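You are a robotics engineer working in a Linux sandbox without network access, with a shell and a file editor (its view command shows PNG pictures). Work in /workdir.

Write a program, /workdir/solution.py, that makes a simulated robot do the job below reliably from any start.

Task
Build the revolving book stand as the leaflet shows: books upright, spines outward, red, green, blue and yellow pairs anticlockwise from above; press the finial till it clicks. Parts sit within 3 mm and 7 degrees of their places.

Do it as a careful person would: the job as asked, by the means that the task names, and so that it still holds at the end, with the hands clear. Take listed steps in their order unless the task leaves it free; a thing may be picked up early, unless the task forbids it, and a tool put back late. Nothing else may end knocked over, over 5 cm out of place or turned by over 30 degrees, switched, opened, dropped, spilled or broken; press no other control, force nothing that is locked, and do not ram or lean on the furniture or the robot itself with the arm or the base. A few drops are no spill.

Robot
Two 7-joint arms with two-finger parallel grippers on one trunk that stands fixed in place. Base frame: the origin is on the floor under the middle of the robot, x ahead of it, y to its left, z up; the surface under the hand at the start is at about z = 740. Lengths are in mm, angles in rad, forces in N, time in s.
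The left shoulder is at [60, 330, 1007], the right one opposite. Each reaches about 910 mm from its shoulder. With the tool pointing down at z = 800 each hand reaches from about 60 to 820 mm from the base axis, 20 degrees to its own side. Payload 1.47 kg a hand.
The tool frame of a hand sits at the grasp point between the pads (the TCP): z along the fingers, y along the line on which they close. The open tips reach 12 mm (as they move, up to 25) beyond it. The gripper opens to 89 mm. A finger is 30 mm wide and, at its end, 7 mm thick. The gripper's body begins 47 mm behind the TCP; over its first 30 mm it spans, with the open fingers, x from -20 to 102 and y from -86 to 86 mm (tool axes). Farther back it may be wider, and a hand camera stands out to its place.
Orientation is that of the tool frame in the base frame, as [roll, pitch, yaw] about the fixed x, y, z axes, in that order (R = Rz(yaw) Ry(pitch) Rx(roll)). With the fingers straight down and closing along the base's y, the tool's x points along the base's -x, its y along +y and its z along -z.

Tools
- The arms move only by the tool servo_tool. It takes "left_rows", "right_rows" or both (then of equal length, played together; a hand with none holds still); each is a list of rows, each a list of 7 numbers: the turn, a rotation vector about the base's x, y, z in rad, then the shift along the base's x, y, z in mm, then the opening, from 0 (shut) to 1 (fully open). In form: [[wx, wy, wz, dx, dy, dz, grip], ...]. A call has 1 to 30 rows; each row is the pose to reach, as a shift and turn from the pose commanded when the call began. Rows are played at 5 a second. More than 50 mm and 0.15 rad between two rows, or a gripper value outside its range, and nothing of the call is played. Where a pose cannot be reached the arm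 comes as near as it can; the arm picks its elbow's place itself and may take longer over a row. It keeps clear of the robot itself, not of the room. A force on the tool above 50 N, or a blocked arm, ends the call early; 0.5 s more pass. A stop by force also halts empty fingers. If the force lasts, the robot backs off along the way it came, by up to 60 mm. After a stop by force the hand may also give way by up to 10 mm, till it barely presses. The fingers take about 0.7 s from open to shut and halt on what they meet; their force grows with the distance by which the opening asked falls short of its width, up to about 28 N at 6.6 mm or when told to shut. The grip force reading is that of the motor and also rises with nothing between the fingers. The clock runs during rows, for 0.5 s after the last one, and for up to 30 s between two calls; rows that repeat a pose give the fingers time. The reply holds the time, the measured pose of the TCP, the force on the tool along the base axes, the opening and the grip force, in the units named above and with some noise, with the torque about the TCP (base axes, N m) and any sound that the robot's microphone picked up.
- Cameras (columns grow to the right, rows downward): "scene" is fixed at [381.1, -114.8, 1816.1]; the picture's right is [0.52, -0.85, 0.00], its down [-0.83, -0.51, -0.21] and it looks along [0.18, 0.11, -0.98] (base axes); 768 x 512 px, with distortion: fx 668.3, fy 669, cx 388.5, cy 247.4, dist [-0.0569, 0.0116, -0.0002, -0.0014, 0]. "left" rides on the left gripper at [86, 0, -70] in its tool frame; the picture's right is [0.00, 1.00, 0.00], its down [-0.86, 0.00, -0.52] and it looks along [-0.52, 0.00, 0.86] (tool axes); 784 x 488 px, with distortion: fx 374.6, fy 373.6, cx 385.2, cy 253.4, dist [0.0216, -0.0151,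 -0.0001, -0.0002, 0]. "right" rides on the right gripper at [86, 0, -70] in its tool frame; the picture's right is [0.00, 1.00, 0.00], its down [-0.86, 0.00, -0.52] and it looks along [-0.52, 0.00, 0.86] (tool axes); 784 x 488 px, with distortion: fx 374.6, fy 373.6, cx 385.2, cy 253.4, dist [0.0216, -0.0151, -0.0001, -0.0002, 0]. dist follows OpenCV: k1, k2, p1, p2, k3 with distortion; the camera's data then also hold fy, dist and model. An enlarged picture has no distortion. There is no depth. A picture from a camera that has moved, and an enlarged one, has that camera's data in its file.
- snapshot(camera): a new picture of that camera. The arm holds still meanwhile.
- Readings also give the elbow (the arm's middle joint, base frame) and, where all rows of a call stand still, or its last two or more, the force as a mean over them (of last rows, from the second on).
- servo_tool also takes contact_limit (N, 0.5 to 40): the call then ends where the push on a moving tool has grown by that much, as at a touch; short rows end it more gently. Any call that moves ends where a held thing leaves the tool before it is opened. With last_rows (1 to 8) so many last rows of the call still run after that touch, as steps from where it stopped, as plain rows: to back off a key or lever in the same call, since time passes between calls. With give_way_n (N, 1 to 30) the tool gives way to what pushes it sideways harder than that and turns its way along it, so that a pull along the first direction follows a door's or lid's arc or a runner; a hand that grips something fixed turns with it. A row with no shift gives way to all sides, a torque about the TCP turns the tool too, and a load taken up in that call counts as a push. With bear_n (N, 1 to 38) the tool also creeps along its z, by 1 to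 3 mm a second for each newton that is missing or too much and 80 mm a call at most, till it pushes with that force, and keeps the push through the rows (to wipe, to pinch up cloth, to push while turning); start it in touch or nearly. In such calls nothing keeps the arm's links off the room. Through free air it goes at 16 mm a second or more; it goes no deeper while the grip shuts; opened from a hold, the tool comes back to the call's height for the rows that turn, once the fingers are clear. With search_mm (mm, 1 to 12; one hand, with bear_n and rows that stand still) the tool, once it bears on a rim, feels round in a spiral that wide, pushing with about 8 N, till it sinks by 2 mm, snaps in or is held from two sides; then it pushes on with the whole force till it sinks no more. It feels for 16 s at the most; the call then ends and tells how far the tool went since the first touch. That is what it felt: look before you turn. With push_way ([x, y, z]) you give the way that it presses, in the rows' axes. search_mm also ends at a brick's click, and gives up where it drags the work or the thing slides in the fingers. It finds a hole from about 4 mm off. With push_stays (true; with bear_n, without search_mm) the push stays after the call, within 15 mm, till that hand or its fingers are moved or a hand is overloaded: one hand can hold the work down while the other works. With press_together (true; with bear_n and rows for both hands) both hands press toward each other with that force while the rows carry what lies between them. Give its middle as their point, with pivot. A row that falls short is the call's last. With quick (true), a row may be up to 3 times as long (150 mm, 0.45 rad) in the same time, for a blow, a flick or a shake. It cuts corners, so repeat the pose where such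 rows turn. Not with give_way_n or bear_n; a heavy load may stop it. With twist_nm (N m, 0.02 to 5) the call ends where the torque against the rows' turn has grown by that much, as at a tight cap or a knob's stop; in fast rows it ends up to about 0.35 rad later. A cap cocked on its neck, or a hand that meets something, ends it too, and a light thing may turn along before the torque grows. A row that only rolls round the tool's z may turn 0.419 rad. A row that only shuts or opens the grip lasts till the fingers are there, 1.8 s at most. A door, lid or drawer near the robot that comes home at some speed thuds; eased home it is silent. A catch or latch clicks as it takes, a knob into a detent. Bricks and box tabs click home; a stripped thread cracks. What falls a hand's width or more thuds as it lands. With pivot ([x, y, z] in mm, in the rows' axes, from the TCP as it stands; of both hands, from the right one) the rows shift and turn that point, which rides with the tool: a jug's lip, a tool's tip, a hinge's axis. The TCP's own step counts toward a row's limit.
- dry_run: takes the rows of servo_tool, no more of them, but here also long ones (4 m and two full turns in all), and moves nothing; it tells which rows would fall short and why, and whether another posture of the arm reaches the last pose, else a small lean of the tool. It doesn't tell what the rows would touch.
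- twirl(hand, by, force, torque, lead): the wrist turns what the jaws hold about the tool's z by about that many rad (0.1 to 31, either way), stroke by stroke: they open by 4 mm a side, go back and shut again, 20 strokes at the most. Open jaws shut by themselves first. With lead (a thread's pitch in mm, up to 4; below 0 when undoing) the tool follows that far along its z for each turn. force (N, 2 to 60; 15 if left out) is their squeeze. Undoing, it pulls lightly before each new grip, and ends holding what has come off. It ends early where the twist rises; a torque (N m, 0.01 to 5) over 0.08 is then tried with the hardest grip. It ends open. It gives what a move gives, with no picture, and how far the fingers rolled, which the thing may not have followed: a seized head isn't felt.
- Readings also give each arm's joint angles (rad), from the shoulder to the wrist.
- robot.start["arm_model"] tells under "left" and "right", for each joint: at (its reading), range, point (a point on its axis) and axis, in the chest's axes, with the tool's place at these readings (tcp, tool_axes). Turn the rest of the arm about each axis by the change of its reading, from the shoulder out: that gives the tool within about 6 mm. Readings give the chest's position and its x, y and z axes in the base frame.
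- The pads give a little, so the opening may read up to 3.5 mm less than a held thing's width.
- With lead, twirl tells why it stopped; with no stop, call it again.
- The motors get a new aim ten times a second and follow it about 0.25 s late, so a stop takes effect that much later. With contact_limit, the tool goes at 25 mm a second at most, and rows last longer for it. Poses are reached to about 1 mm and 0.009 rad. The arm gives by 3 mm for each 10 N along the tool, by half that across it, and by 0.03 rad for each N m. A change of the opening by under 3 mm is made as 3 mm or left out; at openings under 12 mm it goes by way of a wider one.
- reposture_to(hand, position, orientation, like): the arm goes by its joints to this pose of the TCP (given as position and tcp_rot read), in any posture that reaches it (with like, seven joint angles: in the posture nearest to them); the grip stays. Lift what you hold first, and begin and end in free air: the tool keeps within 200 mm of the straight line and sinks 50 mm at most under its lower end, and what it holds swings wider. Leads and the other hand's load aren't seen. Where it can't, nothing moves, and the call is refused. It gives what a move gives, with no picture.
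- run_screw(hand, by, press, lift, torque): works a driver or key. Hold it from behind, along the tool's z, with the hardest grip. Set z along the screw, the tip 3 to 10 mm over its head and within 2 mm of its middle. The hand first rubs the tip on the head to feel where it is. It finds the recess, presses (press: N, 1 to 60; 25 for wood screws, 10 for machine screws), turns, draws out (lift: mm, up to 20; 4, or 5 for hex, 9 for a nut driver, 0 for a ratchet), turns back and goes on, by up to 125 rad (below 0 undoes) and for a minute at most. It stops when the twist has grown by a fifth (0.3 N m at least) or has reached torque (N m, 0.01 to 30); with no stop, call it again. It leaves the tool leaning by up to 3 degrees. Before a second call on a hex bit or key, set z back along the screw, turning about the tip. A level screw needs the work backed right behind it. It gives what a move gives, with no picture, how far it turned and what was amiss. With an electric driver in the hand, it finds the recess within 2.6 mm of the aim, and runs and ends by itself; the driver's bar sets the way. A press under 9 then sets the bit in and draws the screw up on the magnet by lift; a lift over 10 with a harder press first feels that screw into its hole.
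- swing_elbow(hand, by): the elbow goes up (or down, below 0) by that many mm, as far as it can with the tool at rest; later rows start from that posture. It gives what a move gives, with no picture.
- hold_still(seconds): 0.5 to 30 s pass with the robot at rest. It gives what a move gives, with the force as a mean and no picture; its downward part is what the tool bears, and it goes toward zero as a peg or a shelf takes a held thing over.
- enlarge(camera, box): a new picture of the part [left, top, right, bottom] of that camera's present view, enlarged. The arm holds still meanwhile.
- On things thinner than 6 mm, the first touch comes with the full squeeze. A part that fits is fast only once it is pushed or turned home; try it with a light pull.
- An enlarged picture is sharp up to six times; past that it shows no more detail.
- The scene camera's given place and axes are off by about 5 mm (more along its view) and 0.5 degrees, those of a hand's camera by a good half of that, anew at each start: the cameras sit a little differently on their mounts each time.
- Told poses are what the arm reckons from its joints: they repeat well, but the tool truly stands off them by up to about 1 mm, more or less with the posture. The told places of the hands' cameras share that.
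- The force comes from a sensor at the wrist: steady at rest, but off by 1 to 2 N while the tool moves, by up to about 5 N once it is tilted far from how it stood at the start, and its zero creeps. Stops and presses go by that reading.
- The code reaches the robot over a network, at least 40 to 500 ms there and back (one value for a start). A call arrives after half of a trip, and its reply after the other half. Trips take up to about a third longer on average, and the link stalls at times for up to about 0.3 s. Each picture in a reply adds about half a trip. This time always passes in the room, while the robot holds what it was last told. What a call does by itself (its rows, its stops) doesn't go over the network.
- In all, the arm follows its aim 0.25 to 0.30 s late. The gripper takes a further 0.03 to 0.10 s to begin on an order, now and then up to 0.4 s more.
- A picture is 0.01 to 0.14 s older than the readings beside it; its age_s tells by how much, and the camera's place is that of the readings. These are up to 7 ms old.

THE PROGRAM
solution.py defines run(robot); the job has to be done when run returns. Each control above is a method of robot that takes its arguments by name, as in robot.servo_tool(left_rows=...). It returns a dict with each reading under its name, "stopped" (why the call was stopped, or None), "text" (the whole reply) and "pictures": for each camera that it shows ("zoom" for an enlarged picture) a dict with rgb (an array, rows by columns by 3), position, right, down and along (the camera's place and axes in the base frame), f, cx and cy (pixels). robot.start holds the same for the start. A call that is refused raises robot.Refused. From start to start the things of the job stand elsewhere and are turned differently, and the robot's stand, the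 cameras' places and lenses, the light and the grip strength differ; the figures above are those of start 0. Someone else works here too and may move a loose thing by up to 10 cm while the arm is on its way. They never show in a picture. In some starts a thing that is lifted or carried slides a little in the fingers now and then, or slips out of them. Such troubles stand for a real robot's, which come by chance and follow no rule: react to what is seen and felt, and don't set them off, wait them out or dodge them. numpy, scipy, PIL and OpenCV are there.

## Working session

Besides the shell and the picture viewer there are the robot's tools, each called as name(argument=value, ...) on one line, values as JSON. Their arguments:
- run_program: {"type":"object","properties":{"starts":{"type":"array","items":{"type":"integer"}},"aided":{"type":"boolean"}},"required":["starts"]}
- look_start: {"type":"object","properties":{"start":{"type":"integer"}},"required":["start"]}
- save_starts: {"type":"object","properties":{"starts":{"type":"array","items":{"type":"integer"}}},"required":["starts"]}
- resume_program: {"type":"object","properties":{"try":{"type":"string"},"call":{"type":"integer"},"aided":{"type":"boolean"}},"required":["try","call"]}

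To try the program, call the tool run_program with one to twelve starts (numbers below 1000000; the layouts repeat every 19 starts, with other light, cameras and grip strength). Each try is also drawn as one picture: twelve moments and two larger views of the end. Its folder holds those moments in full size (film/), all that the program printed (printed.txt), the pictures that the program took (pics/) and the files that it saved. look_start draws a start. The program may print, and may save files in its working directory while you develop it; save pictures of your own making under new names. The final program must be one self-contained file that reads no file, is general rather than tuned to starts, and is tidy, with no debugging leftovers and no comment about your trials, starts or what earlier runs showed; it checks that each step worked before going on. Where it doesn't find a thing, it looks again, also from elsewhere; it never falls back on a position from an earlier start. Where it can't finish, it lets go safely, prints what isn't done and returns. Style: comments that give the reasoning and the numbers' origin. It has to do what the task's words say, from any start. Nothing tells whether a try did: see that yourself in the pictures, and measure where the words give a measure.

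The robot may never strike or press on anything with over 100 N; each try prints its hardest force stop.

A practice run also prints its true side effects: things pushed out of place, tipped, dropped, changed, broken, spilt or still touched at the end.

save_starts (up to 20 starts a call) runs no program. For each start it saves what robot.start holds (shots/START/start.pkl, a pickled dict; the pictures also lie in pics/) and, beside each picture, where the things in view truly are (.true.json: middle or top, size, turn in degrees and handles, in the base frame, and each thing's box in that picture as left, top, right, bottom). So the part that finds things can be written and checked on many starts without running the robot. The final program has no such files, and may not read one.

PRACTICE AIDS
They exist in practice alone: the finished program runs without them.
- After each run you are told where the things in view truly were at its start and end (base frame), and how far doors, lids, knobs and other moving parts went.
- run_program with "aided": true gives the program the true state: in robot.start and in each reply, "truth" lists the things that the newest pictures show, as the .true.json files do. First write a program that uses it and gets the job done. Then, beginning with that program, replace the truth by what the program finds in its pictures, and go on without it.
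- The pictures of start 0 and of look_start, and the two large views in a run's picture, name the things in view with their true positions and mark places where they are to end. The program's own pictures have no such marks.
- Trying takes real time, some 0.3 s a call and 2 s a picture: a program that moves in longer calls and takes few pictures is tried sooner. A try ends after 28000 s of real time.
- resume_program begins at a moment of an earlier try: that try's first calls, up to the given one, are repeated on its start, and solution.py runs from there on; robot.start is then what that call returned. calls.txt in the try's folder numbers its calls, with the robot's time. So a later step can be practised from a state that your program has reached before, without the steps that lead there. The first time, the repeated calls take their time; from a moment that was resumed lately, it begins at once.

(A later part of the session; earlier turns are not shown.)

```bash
        return tool.shifted(UP * max(level - low, 0))

    def rise(self, level=CROSSING):
        if self.lifted(self.aim, level).p[2] > self.aim.p[2] + 1:
            self.go(self.lifted(self.aim, level))

    def travel(self, tool, opening=None):
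        """Up, across and down. The arm's spare joint creeps, most of all in tilted work. It is set
        right on the way, higher up and nearer the robot, where the hand has room to swing."""
        self.rise()
        if max(abs(self.joints[[2, 4]])) > 0.9 and tool.R[2, 2] < -0.99 and not self.thing:
            clear = tool_pose([min(self.aim.p[0], 450), self.aim.p[1], 1020], heading_of(self.aim))
            self.play(self.leg(self.aim, clear, 200))
            self.straighten(clear)
        above = self.lifted(tool)
        self.go(above, above, tool, opening=opening)

''')
between(20,'    def holding_at','    def settle','''    def hold(self, pose):
        """Notes that the load is now at this pose."""
        self.thing.pose, self.held = pose, self.pose.inverse() @ pose

    def holding_at(self, goal):
        """The tool's pose that puts the load at `goal`."""
        return goal @ self.held.inverse()

''')
between(20,'    def release',None,'''    def release(self, opening=None):
        self.thing = None
        self.set_opening(opening or self.grasp.opening)
''')
E
python3 e2.py
cat > ../src/25_grasp.py <<'E'
# ---------------------------------------------------------------------------------------------
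# Ways to take hold of things.
# ---------------------------------------------------------------------------------------------

# For a standing part: its width where it is gripped, the opening on the way there, and how high
# above its underside the fingertips end.
GRIPS = {FOOT: (8, 30, 105), RING: (36, 46, 1.2), LOWER_DECK: (31, 48, 70), PARTITION: (5, 17, 63),
         POST: (13, 28, 70), BOOK: (24, 33, 52), TOP_DECK: (36, 50, 9.5), FINIAL: (22, 31, 2)}
# The ribbed fingers do not fit between book and partition. So a book is held toward its spine,
# set down too far out (its middle still 6 mm inside the deck's edge) and then pushed in.
BOOK_GRIP, BOOK_OUT = 19.5, 24.0


class Grasp(Pose):
    """A pose of the tool round a thing. `cost` marks a second choice, and `set_tilt` is the tilt
    of the hand at which the thing can be set down again."""

    def __init__(self, tool, width, opening, cost=0.0, set_tilt=0.0):
        super().__init__(tool.p, tool.R)
        self.width, self.opening, self.cost, self.set_tilt = width, opening, cost, set_tilt


def top_grasp(thing, heading, along=0.0, higher=0.0):
    """Fingers down along a standing thing; `heading` and `along` count from its own x."""
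    width, opening, tips = GRIPS[thing.shape]
    return Grasp(thing.pose @ tool_pose([along, 0, tips + higher + tip_reach(width)], heading),
                 width, opening, cost=higher)


def plain_grasps(thing):
    ways = 24 if thing.shape is TOP_DECK or isinstance(thing.shape, Turned) else 4 if thing.shape is LOWER_DECK else 2
    return [top_grasp(thing, 2 * PI * k / ways) for k in range(ways) if thing.stands]


def book_grasps(book):
    return [top_grasp(book, heading, BOOK_GRIP, higher) for heading in (0, PI) for higher in (0, 8) if book.stands]


def post_grasps(post):
    """A post cannot be stood on the table, so one that lies goes into its hole with the hand tilted."""
    return plain_grasps(post) or any_grasps(post, [(UP, 0), (-UP, 0)])


def finial_grasps(finial):
    """A lying finial is taken by its base with the bulb toward the camera, so that swinging the
    camera up stands it upright. Starting 0.26 rad backward keeps the palm off the top deck, and
    the fingers' edges end only 5.5 mm under the finial."""
    if abs(finial.pose.R[2, 2] + FINIAL_DROOP) > 0.15:
        return plain_grasps(finial)
    level = finial.pose @ Pose([0, 0, 7], turn([0, -PI / 2 - FINIAL_DROOP, 0]))
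    return [Grasp(level @ tool_pose([0, 0, 0], 0.0, -0.26) @ Pose([3, 0, -20.5]), *GRIPS[FINIAL][:2])]


def ways_to_rest(thing):
    """Directions of a thing that may point up when it is put down, each with a cost."""
    if isinstance(thing.shape, Turned):
        return [(-np.eye(3)[0], 0)] if thing.shape is not RING else [(UP, 0), (-UP, 0)]
    sideways = [(side * axis, 14) for axis in np.eye(3)[:2] for side in (1, -1)]
    return sideways + [(UP, 0), (-UP, 0 if thing.shape in SAME_UPSIDE_DOWN else 20)]


def pinch_face(shape, axis):
    """Points 1.5 mm apart, midway between the pads, where a pinch along one of its axes holds a part."""
    face = shape.middle + grid(*[[0] if k == axis else np.linspace(-size, size, int(size / 0.75) + 1)
                                 for k, size in enumerate(shape.size / 2)])
    if isinstance(shape, Turned):
        radius = np.interp(face[:, 2], *shape.profile.T)
        face = face[(np.hypot(face[:, 0], face[:, 1]) < 2.5) & (radius > radius.max() - 0.6)]
    return face


def any_grasps(thing, rests=None):
    """Ways to pinch a thing however it lies, such that it can be put down in one of `rests`.
    Near the table the hand can tilt from 0.87 rad camera down to 1.2 rad camera up, so a pinch at one
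    tilt and a release at another give the thing a quarter turn."""
    shape, grasps = thing.shape, plain_grasps(thing)
    if shape in (FOOT, LOWER_DECK, TOP_DECK) or (grasps and isinstance(shape, Turned)):
        return grasps
    floor, cloud = thing.bottom + 1.2, thing.cloud
    for axis, side, tilt in itertools.product(range(3), (1, -1), (0, -0.45, 0.4, 0.75, 1.05)):
        closing, width = side * thing.pose.R[:, axis], shape.size[axis]
        if width > 75 or abs(closing[2]) > 0.72:
            continue
        down = unit(closing * closing[2] - UP)
        across = np.cross(closing, down)
        R = np.c_[across, closing, down] @ turn([0, tilt, 0])
        ups = [(cost, thing.pose.R @ up) for up, cost in rests or ways_to_rest(thing) if not up[axis]]
        ways = [(cost, np.arctan2(up @ R[:, 0], -up @ R[:, 2]), up) for cost, up in ups]
        ways = [(cost + 2 * abs(then - 0.15), then, up) for cost, then, up in ways if -0.87 < then < 1.2]
        if not ways:
            continue
        cost, set_tilt, up = min(ways, key=lambda way: way[0])
        face = thing.pose(pinch_face(shape, axis))
        pads = box_corners(((-15, -width / 2 - 11, -38), (15, width / 2 + 11, 0))) @ R.T
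        for along, depth in itertools.product((0, -8, 8, -18, 18), (7, 20)):
            # The fingertips' lowest corner goes `depth` under the face's top, but not into the floor.
            tips = face.mean(0) + along * across + 15 * np.clip(2 * tilt, -1, 1) * R[:, 0]
            tips = tips + down * ((face @ down).min() + depth - ((tips + pads) @ down).max())
            tips = tips + down / down[2] * max(floor - (tips + pads)[:, 2].min(), 0)
            x, _, z = ((face - tips) @ R).T
            held = face[(abs(x) < 15) & (z < 0) & (z > -38)]
            if len(held) >= 8 and ((tips + pads) @ up).min() > (cloud @ up).min() + 0.8:
                shaky = 25 / np.sqrt(len(held)) + 0.1 * norm(held.mean(0) - thing.middle) + 2 * abs(tilt)
                grasps.append(Grasp(Pose(tips - tip_reach(width) * R[:, 2], R), width, width + 9, cost + shaky, set_tilt))
    return grasps
E
python3 - <<'E'
from ed import *
sub(16,'''    """The finial on its side, where it tips 0.12 rad onto its bulb; `middle` is on the surface."""
    return upright(middle, yaw) @ Pose([-13, 0, 11], turn([0, PI / 2 + 0.12, 0]))''','''    """The finial on its side; `middle` is on the surface."""
    return upright(middle, yaw) @ Pose([-14, 0, 12.4], turn([0, PI / 2 + FINIAL_DROOP, 0]))''')
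sub(12,'''# A book's spine faces''','''FINIAL_DROOP = 0.11    # on its side it tips by this angle onto its bulb
# A book's spine faces''')
E
cat > ../src/30_bench.py <<'E'
# ---------------------------------------------------------------------------------------------
# The workbench: what stands where, and taking things up.
# ---------------------------------------------------------------------------------------------

# Where the TCP goes (x, y, heading) for the pictures that cover each arm's half of the table.
LOOKOUTS = {"left": [(330, 290, -0.4), (400, 20, 0.3), (580, 130, 0.0), (520, 330, -1.5)],
            "right": [(330, -480, 0.4), (330, -200, -0.3), (600, -250, 0.0), (530, -520, 1.5)]}
FINDERS = {FOOT: find_foot, LOWER_DECK: find_lower_deck, TOP_DECK: find_top_deck, PARTITION: find_partitions,
           RING: find_ring, FINIAL: find_finial, BOOK: find_books, POST: find_posts}
PARTS_OF = {"left": list(FINDERS)[:6], "right": list(FINDERS)[6:]}
KIT = ([(shape, None) for shape in [FOOT, RING, LOWER_DECK, TOP_DECK, FINIAL] + [PARTITION, POST] * 4]
       + [(BOOK, cover) for cover in PAIRS * 2])
SEEN = 0.45    # the support of a fit from which a thing counts as seen


def rest(thing, eye):
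    """Pictures tell lean and distance least well, so a thing that is nearly level at nearly the
    height of a known surface is put there, along the line of sight. Posts lean in their rack."""
    racked = thing.shape is POST and thing.stands
    if norm(thing.slant) < 0.035 and not racked:
        thing.turn_by(thing.slant)
    above = min((thing.bottom - level for level in (TABLE, TRAY + 2 * racked, DECK_SEAT + PLATE)), key=abs)
    if abs(above) < 4:
        way = thing.middle - eye
        thing.pose = thing.pose.shifted(-above * way / way[2])


class Bench:
    def __init__(self, robot):
        self.robot, self.left, self.right = robot, Hand(robot, "left"), Hand(robot, "right")
        self.loose, self.built = [], []
        self.overviews = {"left": [], "right": []}
        self.fixtures = np.zeros((1, 3))
        self.working = self.trying = None
        # Within one step: where a lost part may well be, grasps that failed, places that proved empty.
        self.hints, self.tried, self.doubted = [], [], []

    @property
    def spindle(self):
        return next((thing.pose.p for thing in self.others() if thing.shape is FOOT), np.zeros(3))

    def loose_ones(self, shape, cover=None):
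        return [thing for thing in self.loose if thing.shape is shape and cover in (None, thing.cover)]

    def others(self, *things):
        return [other for other in self.loose + self.built if other not in things]

    def obstacles(self, *ignored):
        return np.vstack([thing.cloud for thing in self.others(*ignored)] + [self.fixtures])

    def missing(self):
        return list((Counter(KIT) - Counter((thing.shape, thing.cover) for thing in self.others())).elements())

    def use(self, hand):
        """Only one arm works at a time; the other waits at its own side of the table."""
        if self.working not in (None, hand):
            self.park(self.working)
        self.working = hand

    def park(self, hand):
        hand.travel(tool_pose([300, 480 * hand.sign, 1060], 0.0))

    # ----- Looking -----

    def fit(self, thing, views, shift, rise, lean, yaw, guess=None):
        """Fits a thing whose place, height, lean and yaw are known to about these amounts."""
        guess = thing.at(guess or thing.pose)
        spread = np.sqrt(np.square([[shift, shift, rise], [lean, lean, yaw]]) @ guess.pose.R ** 2).ravel()
        spread[5] *= not isinstance(thing.shape, Turned)
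        near = [other for other in self.others(thing, self.working.thing) if norm(other.middle - guess.middle) < 170]
        return best_fit(thing.shape, guess.pose, views, spread, thing.shape.middle, near)

    def recognise(self, thing, views, doubt=3.0, fallen=False):
        """Fits a thing that is known to within `doubt` mm and returns the support."""
        guesses, lean, yaw = [thing.pose], 0.015 if thing.shape in (POST, PARTITION) else 0.004, 0.015 * doubt
        if fallen or norm(thing.slant) > 0.03:
            lean = yaw = 0.1 if fallen else yaw
        if thing.shape is FINIAL and not fallen:
            # It is too small to tell from afar which way round it lies.
            floor = at_height(thing.middle, thing.bottom)
            guesses, yaw = guesses + [upright(floor)] + [lying_finial(floor, k * PI / 3) for k in range(6)], 0.35
        fit = max((self.fit(thing, views, doubt, 3, lean, yaw, guess) for guess in guesses), key=lambda f: f.support)
        if fit.support > SEEN - 0.1:
            thing.pose = fit.pose
            thing.simplify()
        return fit.support

    def take_stock(self, views, shapes, fallen=False):
        """Looks for the missing things of these shapes: places that fit by colour, then by outline."""
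        for shape in shapes:
            wanted = [Thing(shape, Pose(), cover) for kind, cover in self.missing() if kind is shape]
            if not wanted:
                continue
            trials = [(score, pose, False) for score, pose in FINDERS[shape](Plan(views, self.others()))]
            trials += [(0.55, hint.pose, False) for hint in self.hints if hint.shape is shape]
            for thing in wanted if fallen else []:
                trials += [(score, pose, True) for score, pose in find_fallen(thing, views, self.others())]
            rated = []
            for score, pose, anyhow in trials:
                thing = Thing(shape, pose)
                if not self.taken(thing):
                    if shape is BOOK and anyhow:
                        read_book(thing, views, self.others())
                    support = self.recognise(thing, views, 3, anyhow)
                    score += support - 0.15 * sum(norm(place - thing.middle) < 10 for place in self.doubted)
                    if support > SEEN - 0.1 and score > 1.0:
                        rated.append((score, thing))
            found = []
            for _, thing in sorted(rated, key=lambda pair: -pair[0]):
                if len(found) < len(wanted) and not self.taken(thing):
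                    found.append(thing)
                    self.loose.append(thing)
            for book in found if shape is BOOK else []:
                lacking = self.missing()
                read_book(book, views, self.others(book))
                if (BOOK, book.cover) not in lacking and book.cover not in [thing.cover for thing in wanted]:
                    self.loose.remove(book)

    def taken(self, thing):
        """Whether a supposed thing is only a known one over again, or a drawing on the leaflet."""
        board = np.vstack([np.zeros(3), self.fixtures[self.fixtures[:, 2] > TRAY + 12]])
        return distances(thing.middle[None], board)[0] < 8 or any(
            norm(thing.middle - other.middle) < 20 for other in self.others() if FOOT not in (other.shape, thing.shape))

    def restock(self, views, things, shapes, fallen):
        """Checks that these things are still where they were, and looks for those that are not."""
        for thing in things:
            if self.recognise(thing, views) < SEEN:
                self.loose.remove(thing)
        self.take_stock(views, shapes, fallen)

    def survey(self, hand, attempt=0):
        """Looks over an arm's half of the table, on later attempts from other places."""
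        self.use(hand)
        aside = turn_z(2.4 * attempt)[:, 1] * 50 * (attempt > 1)
        views = []
        for x, y, heading in LOOKOUTS[hand.side]:
            lookout = tool_pose(aside + [x, y, 1070], heading, CAMERA_TILT)
            if not views and not self.overviews[hand.side]:
                hand.straighten(lookout)
            hand.travel(lookout, opening=0)
            views.append(hand.look())
        hand.balance = np.median([view.felt_balance() for view in views], axis=0)
        self.overviews[hand.side] = views
        self.review(hand, attempt > 0)

    def review(self, hand, fallen=False):
        """Lists what an arm's overviews show: its own parts, or after a mishap any that are missing."""
        self.fixtures = fixtures(Plan(self.overviews["left"] + self.overviews["right"]))
        own = PARTS_OF[hand.side]
        self.restock(self.overviews[hand.side], [thing for thing in self.loose if thing.shape in own],
                     FINDERS if fallen else own, fallen)

    def look_round(self, hand, place, attempt=0):
        """Looks at a place from four sides, and finds out afresh what lies there."""
        views, points = [], self.obstacles()
        headings = np.array([-2.3, -0.77, 0.77, 2.3]) + 0.45 * np.sin(2.4 * attempt)
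        for heading in hand.bearing(place) + headings * (1 if hand.wrist() < 0 else -1):
            # From 90 mm aside at this height the camera's axis meets the table at the place.
            self.view_from(hand, points, tool_pose(at_height(place, 960) + 90 * turn_z(heading)[:, 0], heading), 0)
            views.append(hand.look())
        self.see_stand(views)
        self.restock(views, [thing for thing in self.loose if norm((thing.middle - place)[:2]) < 140], FINDERS, True)

    def see_stand(self, views):
        """Measures what has been built so far."""

    def view_from(self, hand, points, tool, opening):
        """Travels to a pose for a picture, drawing back from the leaflet if need be."""
        tool = hand.lifted(hand.within_reach(tool))
        while gap_to(points, tool, finger_boxes(opening) + BODY_BOXES) < 20:
            tool = tool.shifted([-10, 0, 5])
        hand.travel(tool, opening=opening)

    def calibrate_on(self, hand, deck):
        """Looks at the lower deck from four sides and from one step back."""
        self.use(hand)
        bearing, height = hand.bearing(deck.pose.p), max(deck.pose.p[2] + 190, CROSSING + 25)
        fits = []
        for heading, back in ((-2.2, 0), (-0.7, 0), (0, 100), (0.8, 0), (2.3, 0)):
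            place = at_height(deck.pose.p, height + back / 4) - back * turn_z(bearing)[:, 0]
            hand.travel(tool_pose(place, bearing + heading), opening=48)
            fits.append(self.fit(deck, [hand.look()], 5, 4, 0.01, 0.04))
            if fits[-1].support < 0.65:
                raise Trouble("the lower deck is not where it was seen")
            deck.pose = fits[-1].pose
        deck.pose, misfit = calibrate(hand, fits)
        if misfit > 0.7:
            hand.mount = Pose()
            raise Trouble("the views of the lower deck disagree")

    # ----- Taking things up and putting them down -----

    def rate_grasps(self, hand, grasps, points):
        """Those grasps that have room and have not failed twice, the best first, with their worth."""
        rated = []
        for grasp in grasps:
            room = hand.room(points, grasp, grasp.opening)
            tries = sum(norm(grasp.p - other.p) < 12 and grasp.angle_to(other) < 0.4 for other in self.tried)
            if room > 1 and tries < 2:
                rated.append((min(room, 12) + 4 * min(room, 2.5) - grasp.cost - 6 * tries - hand.strain(grasp)
                              - 1.2 * abs(hand.wrist(grasp) - hand.wrist()), grasp))
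        return sorted(rated, key=lambda pair: -pair[0])

    def choose(self, hand, thing, grasps):
        """Settles on a grasp; True if it is one of `grasps`, not just one to move the thing by."""
        points = self.obstacles(thing)
        wanted = self.rate_grasps(hand, grasps(thing), points)
        rated = wanted or self.rate_grasps(hand, any_grasps(thing), points)
        self.trying = rated[0][1] if rated else None
        return bool(wanted)

    def sight(self, hand, thing, grasps):
        """Looks closely from beside and then from just above the grasp. Where the two lines of sight
        cross is the thing's height. The closer look comes last, as things may be moved meanwhile."""
        points, eyes, lines = self.obstacles(thing), [], []
        for first in (True, False):
            self.choose(hand, thing, grasps)
            outward = np.arctan2(*(thing.middle - self.spindle)[1::-1]) + len(self.tried)
            grasp = self.trying or Grasp(tool_pose(thing.middle, outward), 30, 40)
            tool = tool_pose(at_height(grasp([0, 0, 20]), thing.top + 45), heading_of(grasp))
            if first:
                aside = tool.R[:, 1] * 45 * np.sign(tool.R[:, 1] @ (SHOULDER[hand.side] - tool.p))
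                self.view_from(hand, points, tool.shifted(aside + 35 * UP), grasp.opening)
            else:
                while gap_to(points, tool, finger_boxes(grasp.opening) + BODY_BOXES) < 15:
                    tool = tool.shifted(5 * UP)
                hand.go(Pose(at_height(tool.p, hand.aim.p[2]), tool.R), tool, opening=grasp.opening)
            view, cover = hand.look(np.vstack([thing.cloud + 6 * first, thing.cloud - 6 * first])), thing.cover
            seen = self.recognise(thing, [view], 3 if first else 1.5) > SEEN
            if seen and first and cover:
                read_book(thing, [view], self.others(thing))
                seen = self.recognise(thing, [view], 1.5) > SEEN and thing.cover == cover
            if not seen:
                self.loose.remove(thing)
                self.doubted.append(thing.middle)
                raise Trouble(f"the {thing.shape.name} is not where it was seen")
            eyes.append(view.camera.p)
            lines.append(thing.middle - view.camera.p)
        share = np.linalg.lstsq(np.c_[lines[0], -lines[1]], eyes[1] - eyes[0], rcond=None)[0][1]
        thing.pose = thing.pose.shifted((share - 1) * lines[1])
        rest(thing, eyes[1])

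    def pick(self, hand, thing):
        """Takes a thing by the chosen grasp and lifts it clear of its rack or neighbours."""
        grasp = self.trying
        if not grasp:
            raise Trouble(f"there is no room for the fingers round the {thing}")
        way = unit(UP - grasp.R[:, 1] * grasp.R[2, 1])
        ready = grasp.shifted(way / way[2] * (hand.aim.p[2] - 12 - grasp.p[2]))
        if hand.aim.angle_to(ready) > 0.2:
            ready = grasp.shifted(way / way[2] * (thing.top + 10 - lowest(grasp, finger_boxes(grasp.opening))))
            hand.travel(hand.lifted(ready), opening=grasp.opening)
            blocked = hand.feel(ready, 25, 5)
        else:
            blocked = hand.go(ready, opening=grasp.opening)
        if blocked or (hand.feel(grasp, 25, 5) and (hand.pose.p - grasp.p) @ way > 2.5):
            raise Trouble(f"the fingers met something on their way to the {thing}")
        hand.set_opening(0)
        if abs(hand.opening - grasp.width) > 3.5:
            hand.set_opening(grasp.opening)
            raise Trouble(f"the fingers missed the {thing}")
        # The pads square the thing to the line on which they close, and centre it.
        closing = hand.pose.R[:, 1]
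        thing.turn_by(np.cross(grasp.R[:, 1], closing) @ thing.pose.R)
        if thing.shape in SAME_UPSIDE_DOWN and thing.pose.R[:, 2] @ grasp.R[:, 2] > 0:
            thing.turn_by([0, PI, 0])
        hand.thing, hand.grasp, self.trying = thing, grasp, None
        hand.hold(thing.pose.shifted(closing * ((hand.pose.p - thing.middle) @ closing)))
        thing.home = thing.pose
        self.hints.append(thing.at(thing.home))
        self.trace_load(hand)
        hand.go(hand.aim.shifted(way * 25), speed=60)

    def take(self, hand, thing, grasps=plain_grasps):
        """Takes a thing by one of `grasps`, after moving it or standing it up if none has room."""
        for _ in range(4):
            self.sight(hand, thing, grasps)
            ready = self.choose(hand, thing, grasps)
            self.pick(hand, thing)
            if ready:
                return
            self.set_aside(hand, grasps)
            if thing.shape is BOOK and thing.home.R[2, 2] < 0.85:
                # Its label may have been out of sight while it lay.
                hand.travel(thing.pose @ tool_pose([90, 0, 200], 0.0) if thing.stands else hand.aim)
                read_book(thing, [hand.look(thing.cloud)], self.others(thing))
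        raise Trouble(f"the {thing} cannot be got ready")

    def fit_load(self, hand, shape, view, shift, swing):
        """Fits the load, which may have shifted along and swung about the tool's axes by so much."""
        spread = (np.array([shift, swing]) @ abs(hand.held.R)).ravel()
        return best_fit(shape, hand.thing.pose, [view], spread, hand.held.inverse()([0, 0, 15]))

    def trace_load(self, hand):
        """Notes where the load's crosswise edges show before it is lifted, to tell a slide by."""
        shape = hand.thing.shape
        fit = self.fit_load(hand, shape, hand.look(hand.thing.cloud), [0.4, 0.5, 0.4], [0.005] * 3)
        edges = shape.edges
        if fit.support > SEEN:
            hand.hold(fit.pose)
            edges = fit.traced()
        hand.trace = Shape(shape.name, None, [edges[abs(edges[:, 3:] @ hand.held.R[1]) > 0.6]], [], shape.boxes)

    def see_load(self, hand):
        """Measures how the load sits now. Edges abound, so a slide down, a sag or both at once is
        believed only if it explains more than one further edge (10 samples)."""
        view, best = hand.look(hand.thing.cloud), None
        for along, down, sag in ((0.3, 0.3, 0.003), (0.3, 4, 0.003), (0.5, 0.5, 0.07), (3, 4, 0.07)):
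            fit = self.fit_load(hand, hand.trace, view, [along, 0, down], [0, sag, 0])
            if not best or fit.met.sum() > best.met.sum() + 12:
                best = fit
            if (~best.met).sum() <= 12:
                break
        hand.hold(best.pose)
        fit = self.fit_load(hand, hand.thing.shape, view, [0, 0.5, 0], [0.005, 0, 0.005])
        if fit.support < SEEN - 0.1:
            raise Trouble(f"the {hand.thing} does not sit in the fingers as it should")
        hand.hold(fit.pose)

    def set_down(self, hand, goal):
        hand.travel(hand.lifted(hand.holding_at(goal)))
        if not hand.feel(hand.holding_at(goal.shifted(UP * 24)), 25, 6):
            hand.settle(goal.shifted(UP * 22))
            hand.lower(goal.p[2], 3)
        hand.release()
        hand.go(hand.aim.shifted(UP * 30), speed=60)
        hand.rise()

    def spots(self, foot=None):
        """Places on the table 6 mm apart, and how much bare felt there is round each."""
        plan = Plan(self.overviews["left"] + self.overviews["right"])
        bare = bare_felt(plan, foot)[::4, ::4]
        places = np.c_[plan.place(4 * np.argwhere(bare >= 0)), np.full(bare.size, TABLE)]
        return places, np.minimum(bare.ravel(), distances(places, self.obstacles(foot, self.working.thing)))

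    def set_aside(self, hand, grasps):
        """Puts the load on a roomy spot, away from the stand to be, turned so that `grasps` suit it."""
        thing, (places, bare) = hand.thing, self.spots()
        points = np.vstack([self.obstacles(thing)] + [TOP_DECK.cloud + at_height(self.spindle, z)
                                                      for z in np.linspace(DECK_SEAT, TOP_SEAT, 3)])
        lack = (3 * np.maximum(thing.shape.size.max() / 2 + 20 - bare, 0)
                + np.maximum(200 - distances(places, self.spindle[None]), 0)
                + np.maximum(90 - distances(places, points[points[:, 2] > DECK_SEAT + 8]), 0)
                + np.maximum(abs(distances(places, SHOULDER[hand.side][None]) - 470) - 160, 0)
                + 0.02 * distances(places, thing.middle[None]))
        rated = []
        for _ in range(6):
            place, least = places[lack.argmin()], lack.min()
            lack[distances(places, place[None]) < 60] = 999
            for heading in np.arange(12) * PI / 6:
                tool = tool_pose(place, heading, hand.grasp.set_tilt)
                there = thing.at(tool @ hand.held)
                tool = tool.shifted(place - at_height(there.middle, there.bottom))
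                there = thing.at(tool @ hand.held)
                there.simplify()
                room, later = hand.room(points, tool, hand.grasp.opening), self.rate_grasps(hand, grasps(there), points)
                rated.append((room + 20 * min(room, 4) - hand.strain(tool) - 0.5 * least
                              + (later[0][0] if later else -15), tool))
        self.set_down(hand, max(rated, key=lambda pair: pair[0])[1] @ hand.held)
        thing.simplify()
        rest(thing, thing.middle + UP)
E
sed -i 's/^import itertools$/import itertools\nfrom collections import Counter/' ../src/10_base.py
```

```text
(no output)
```

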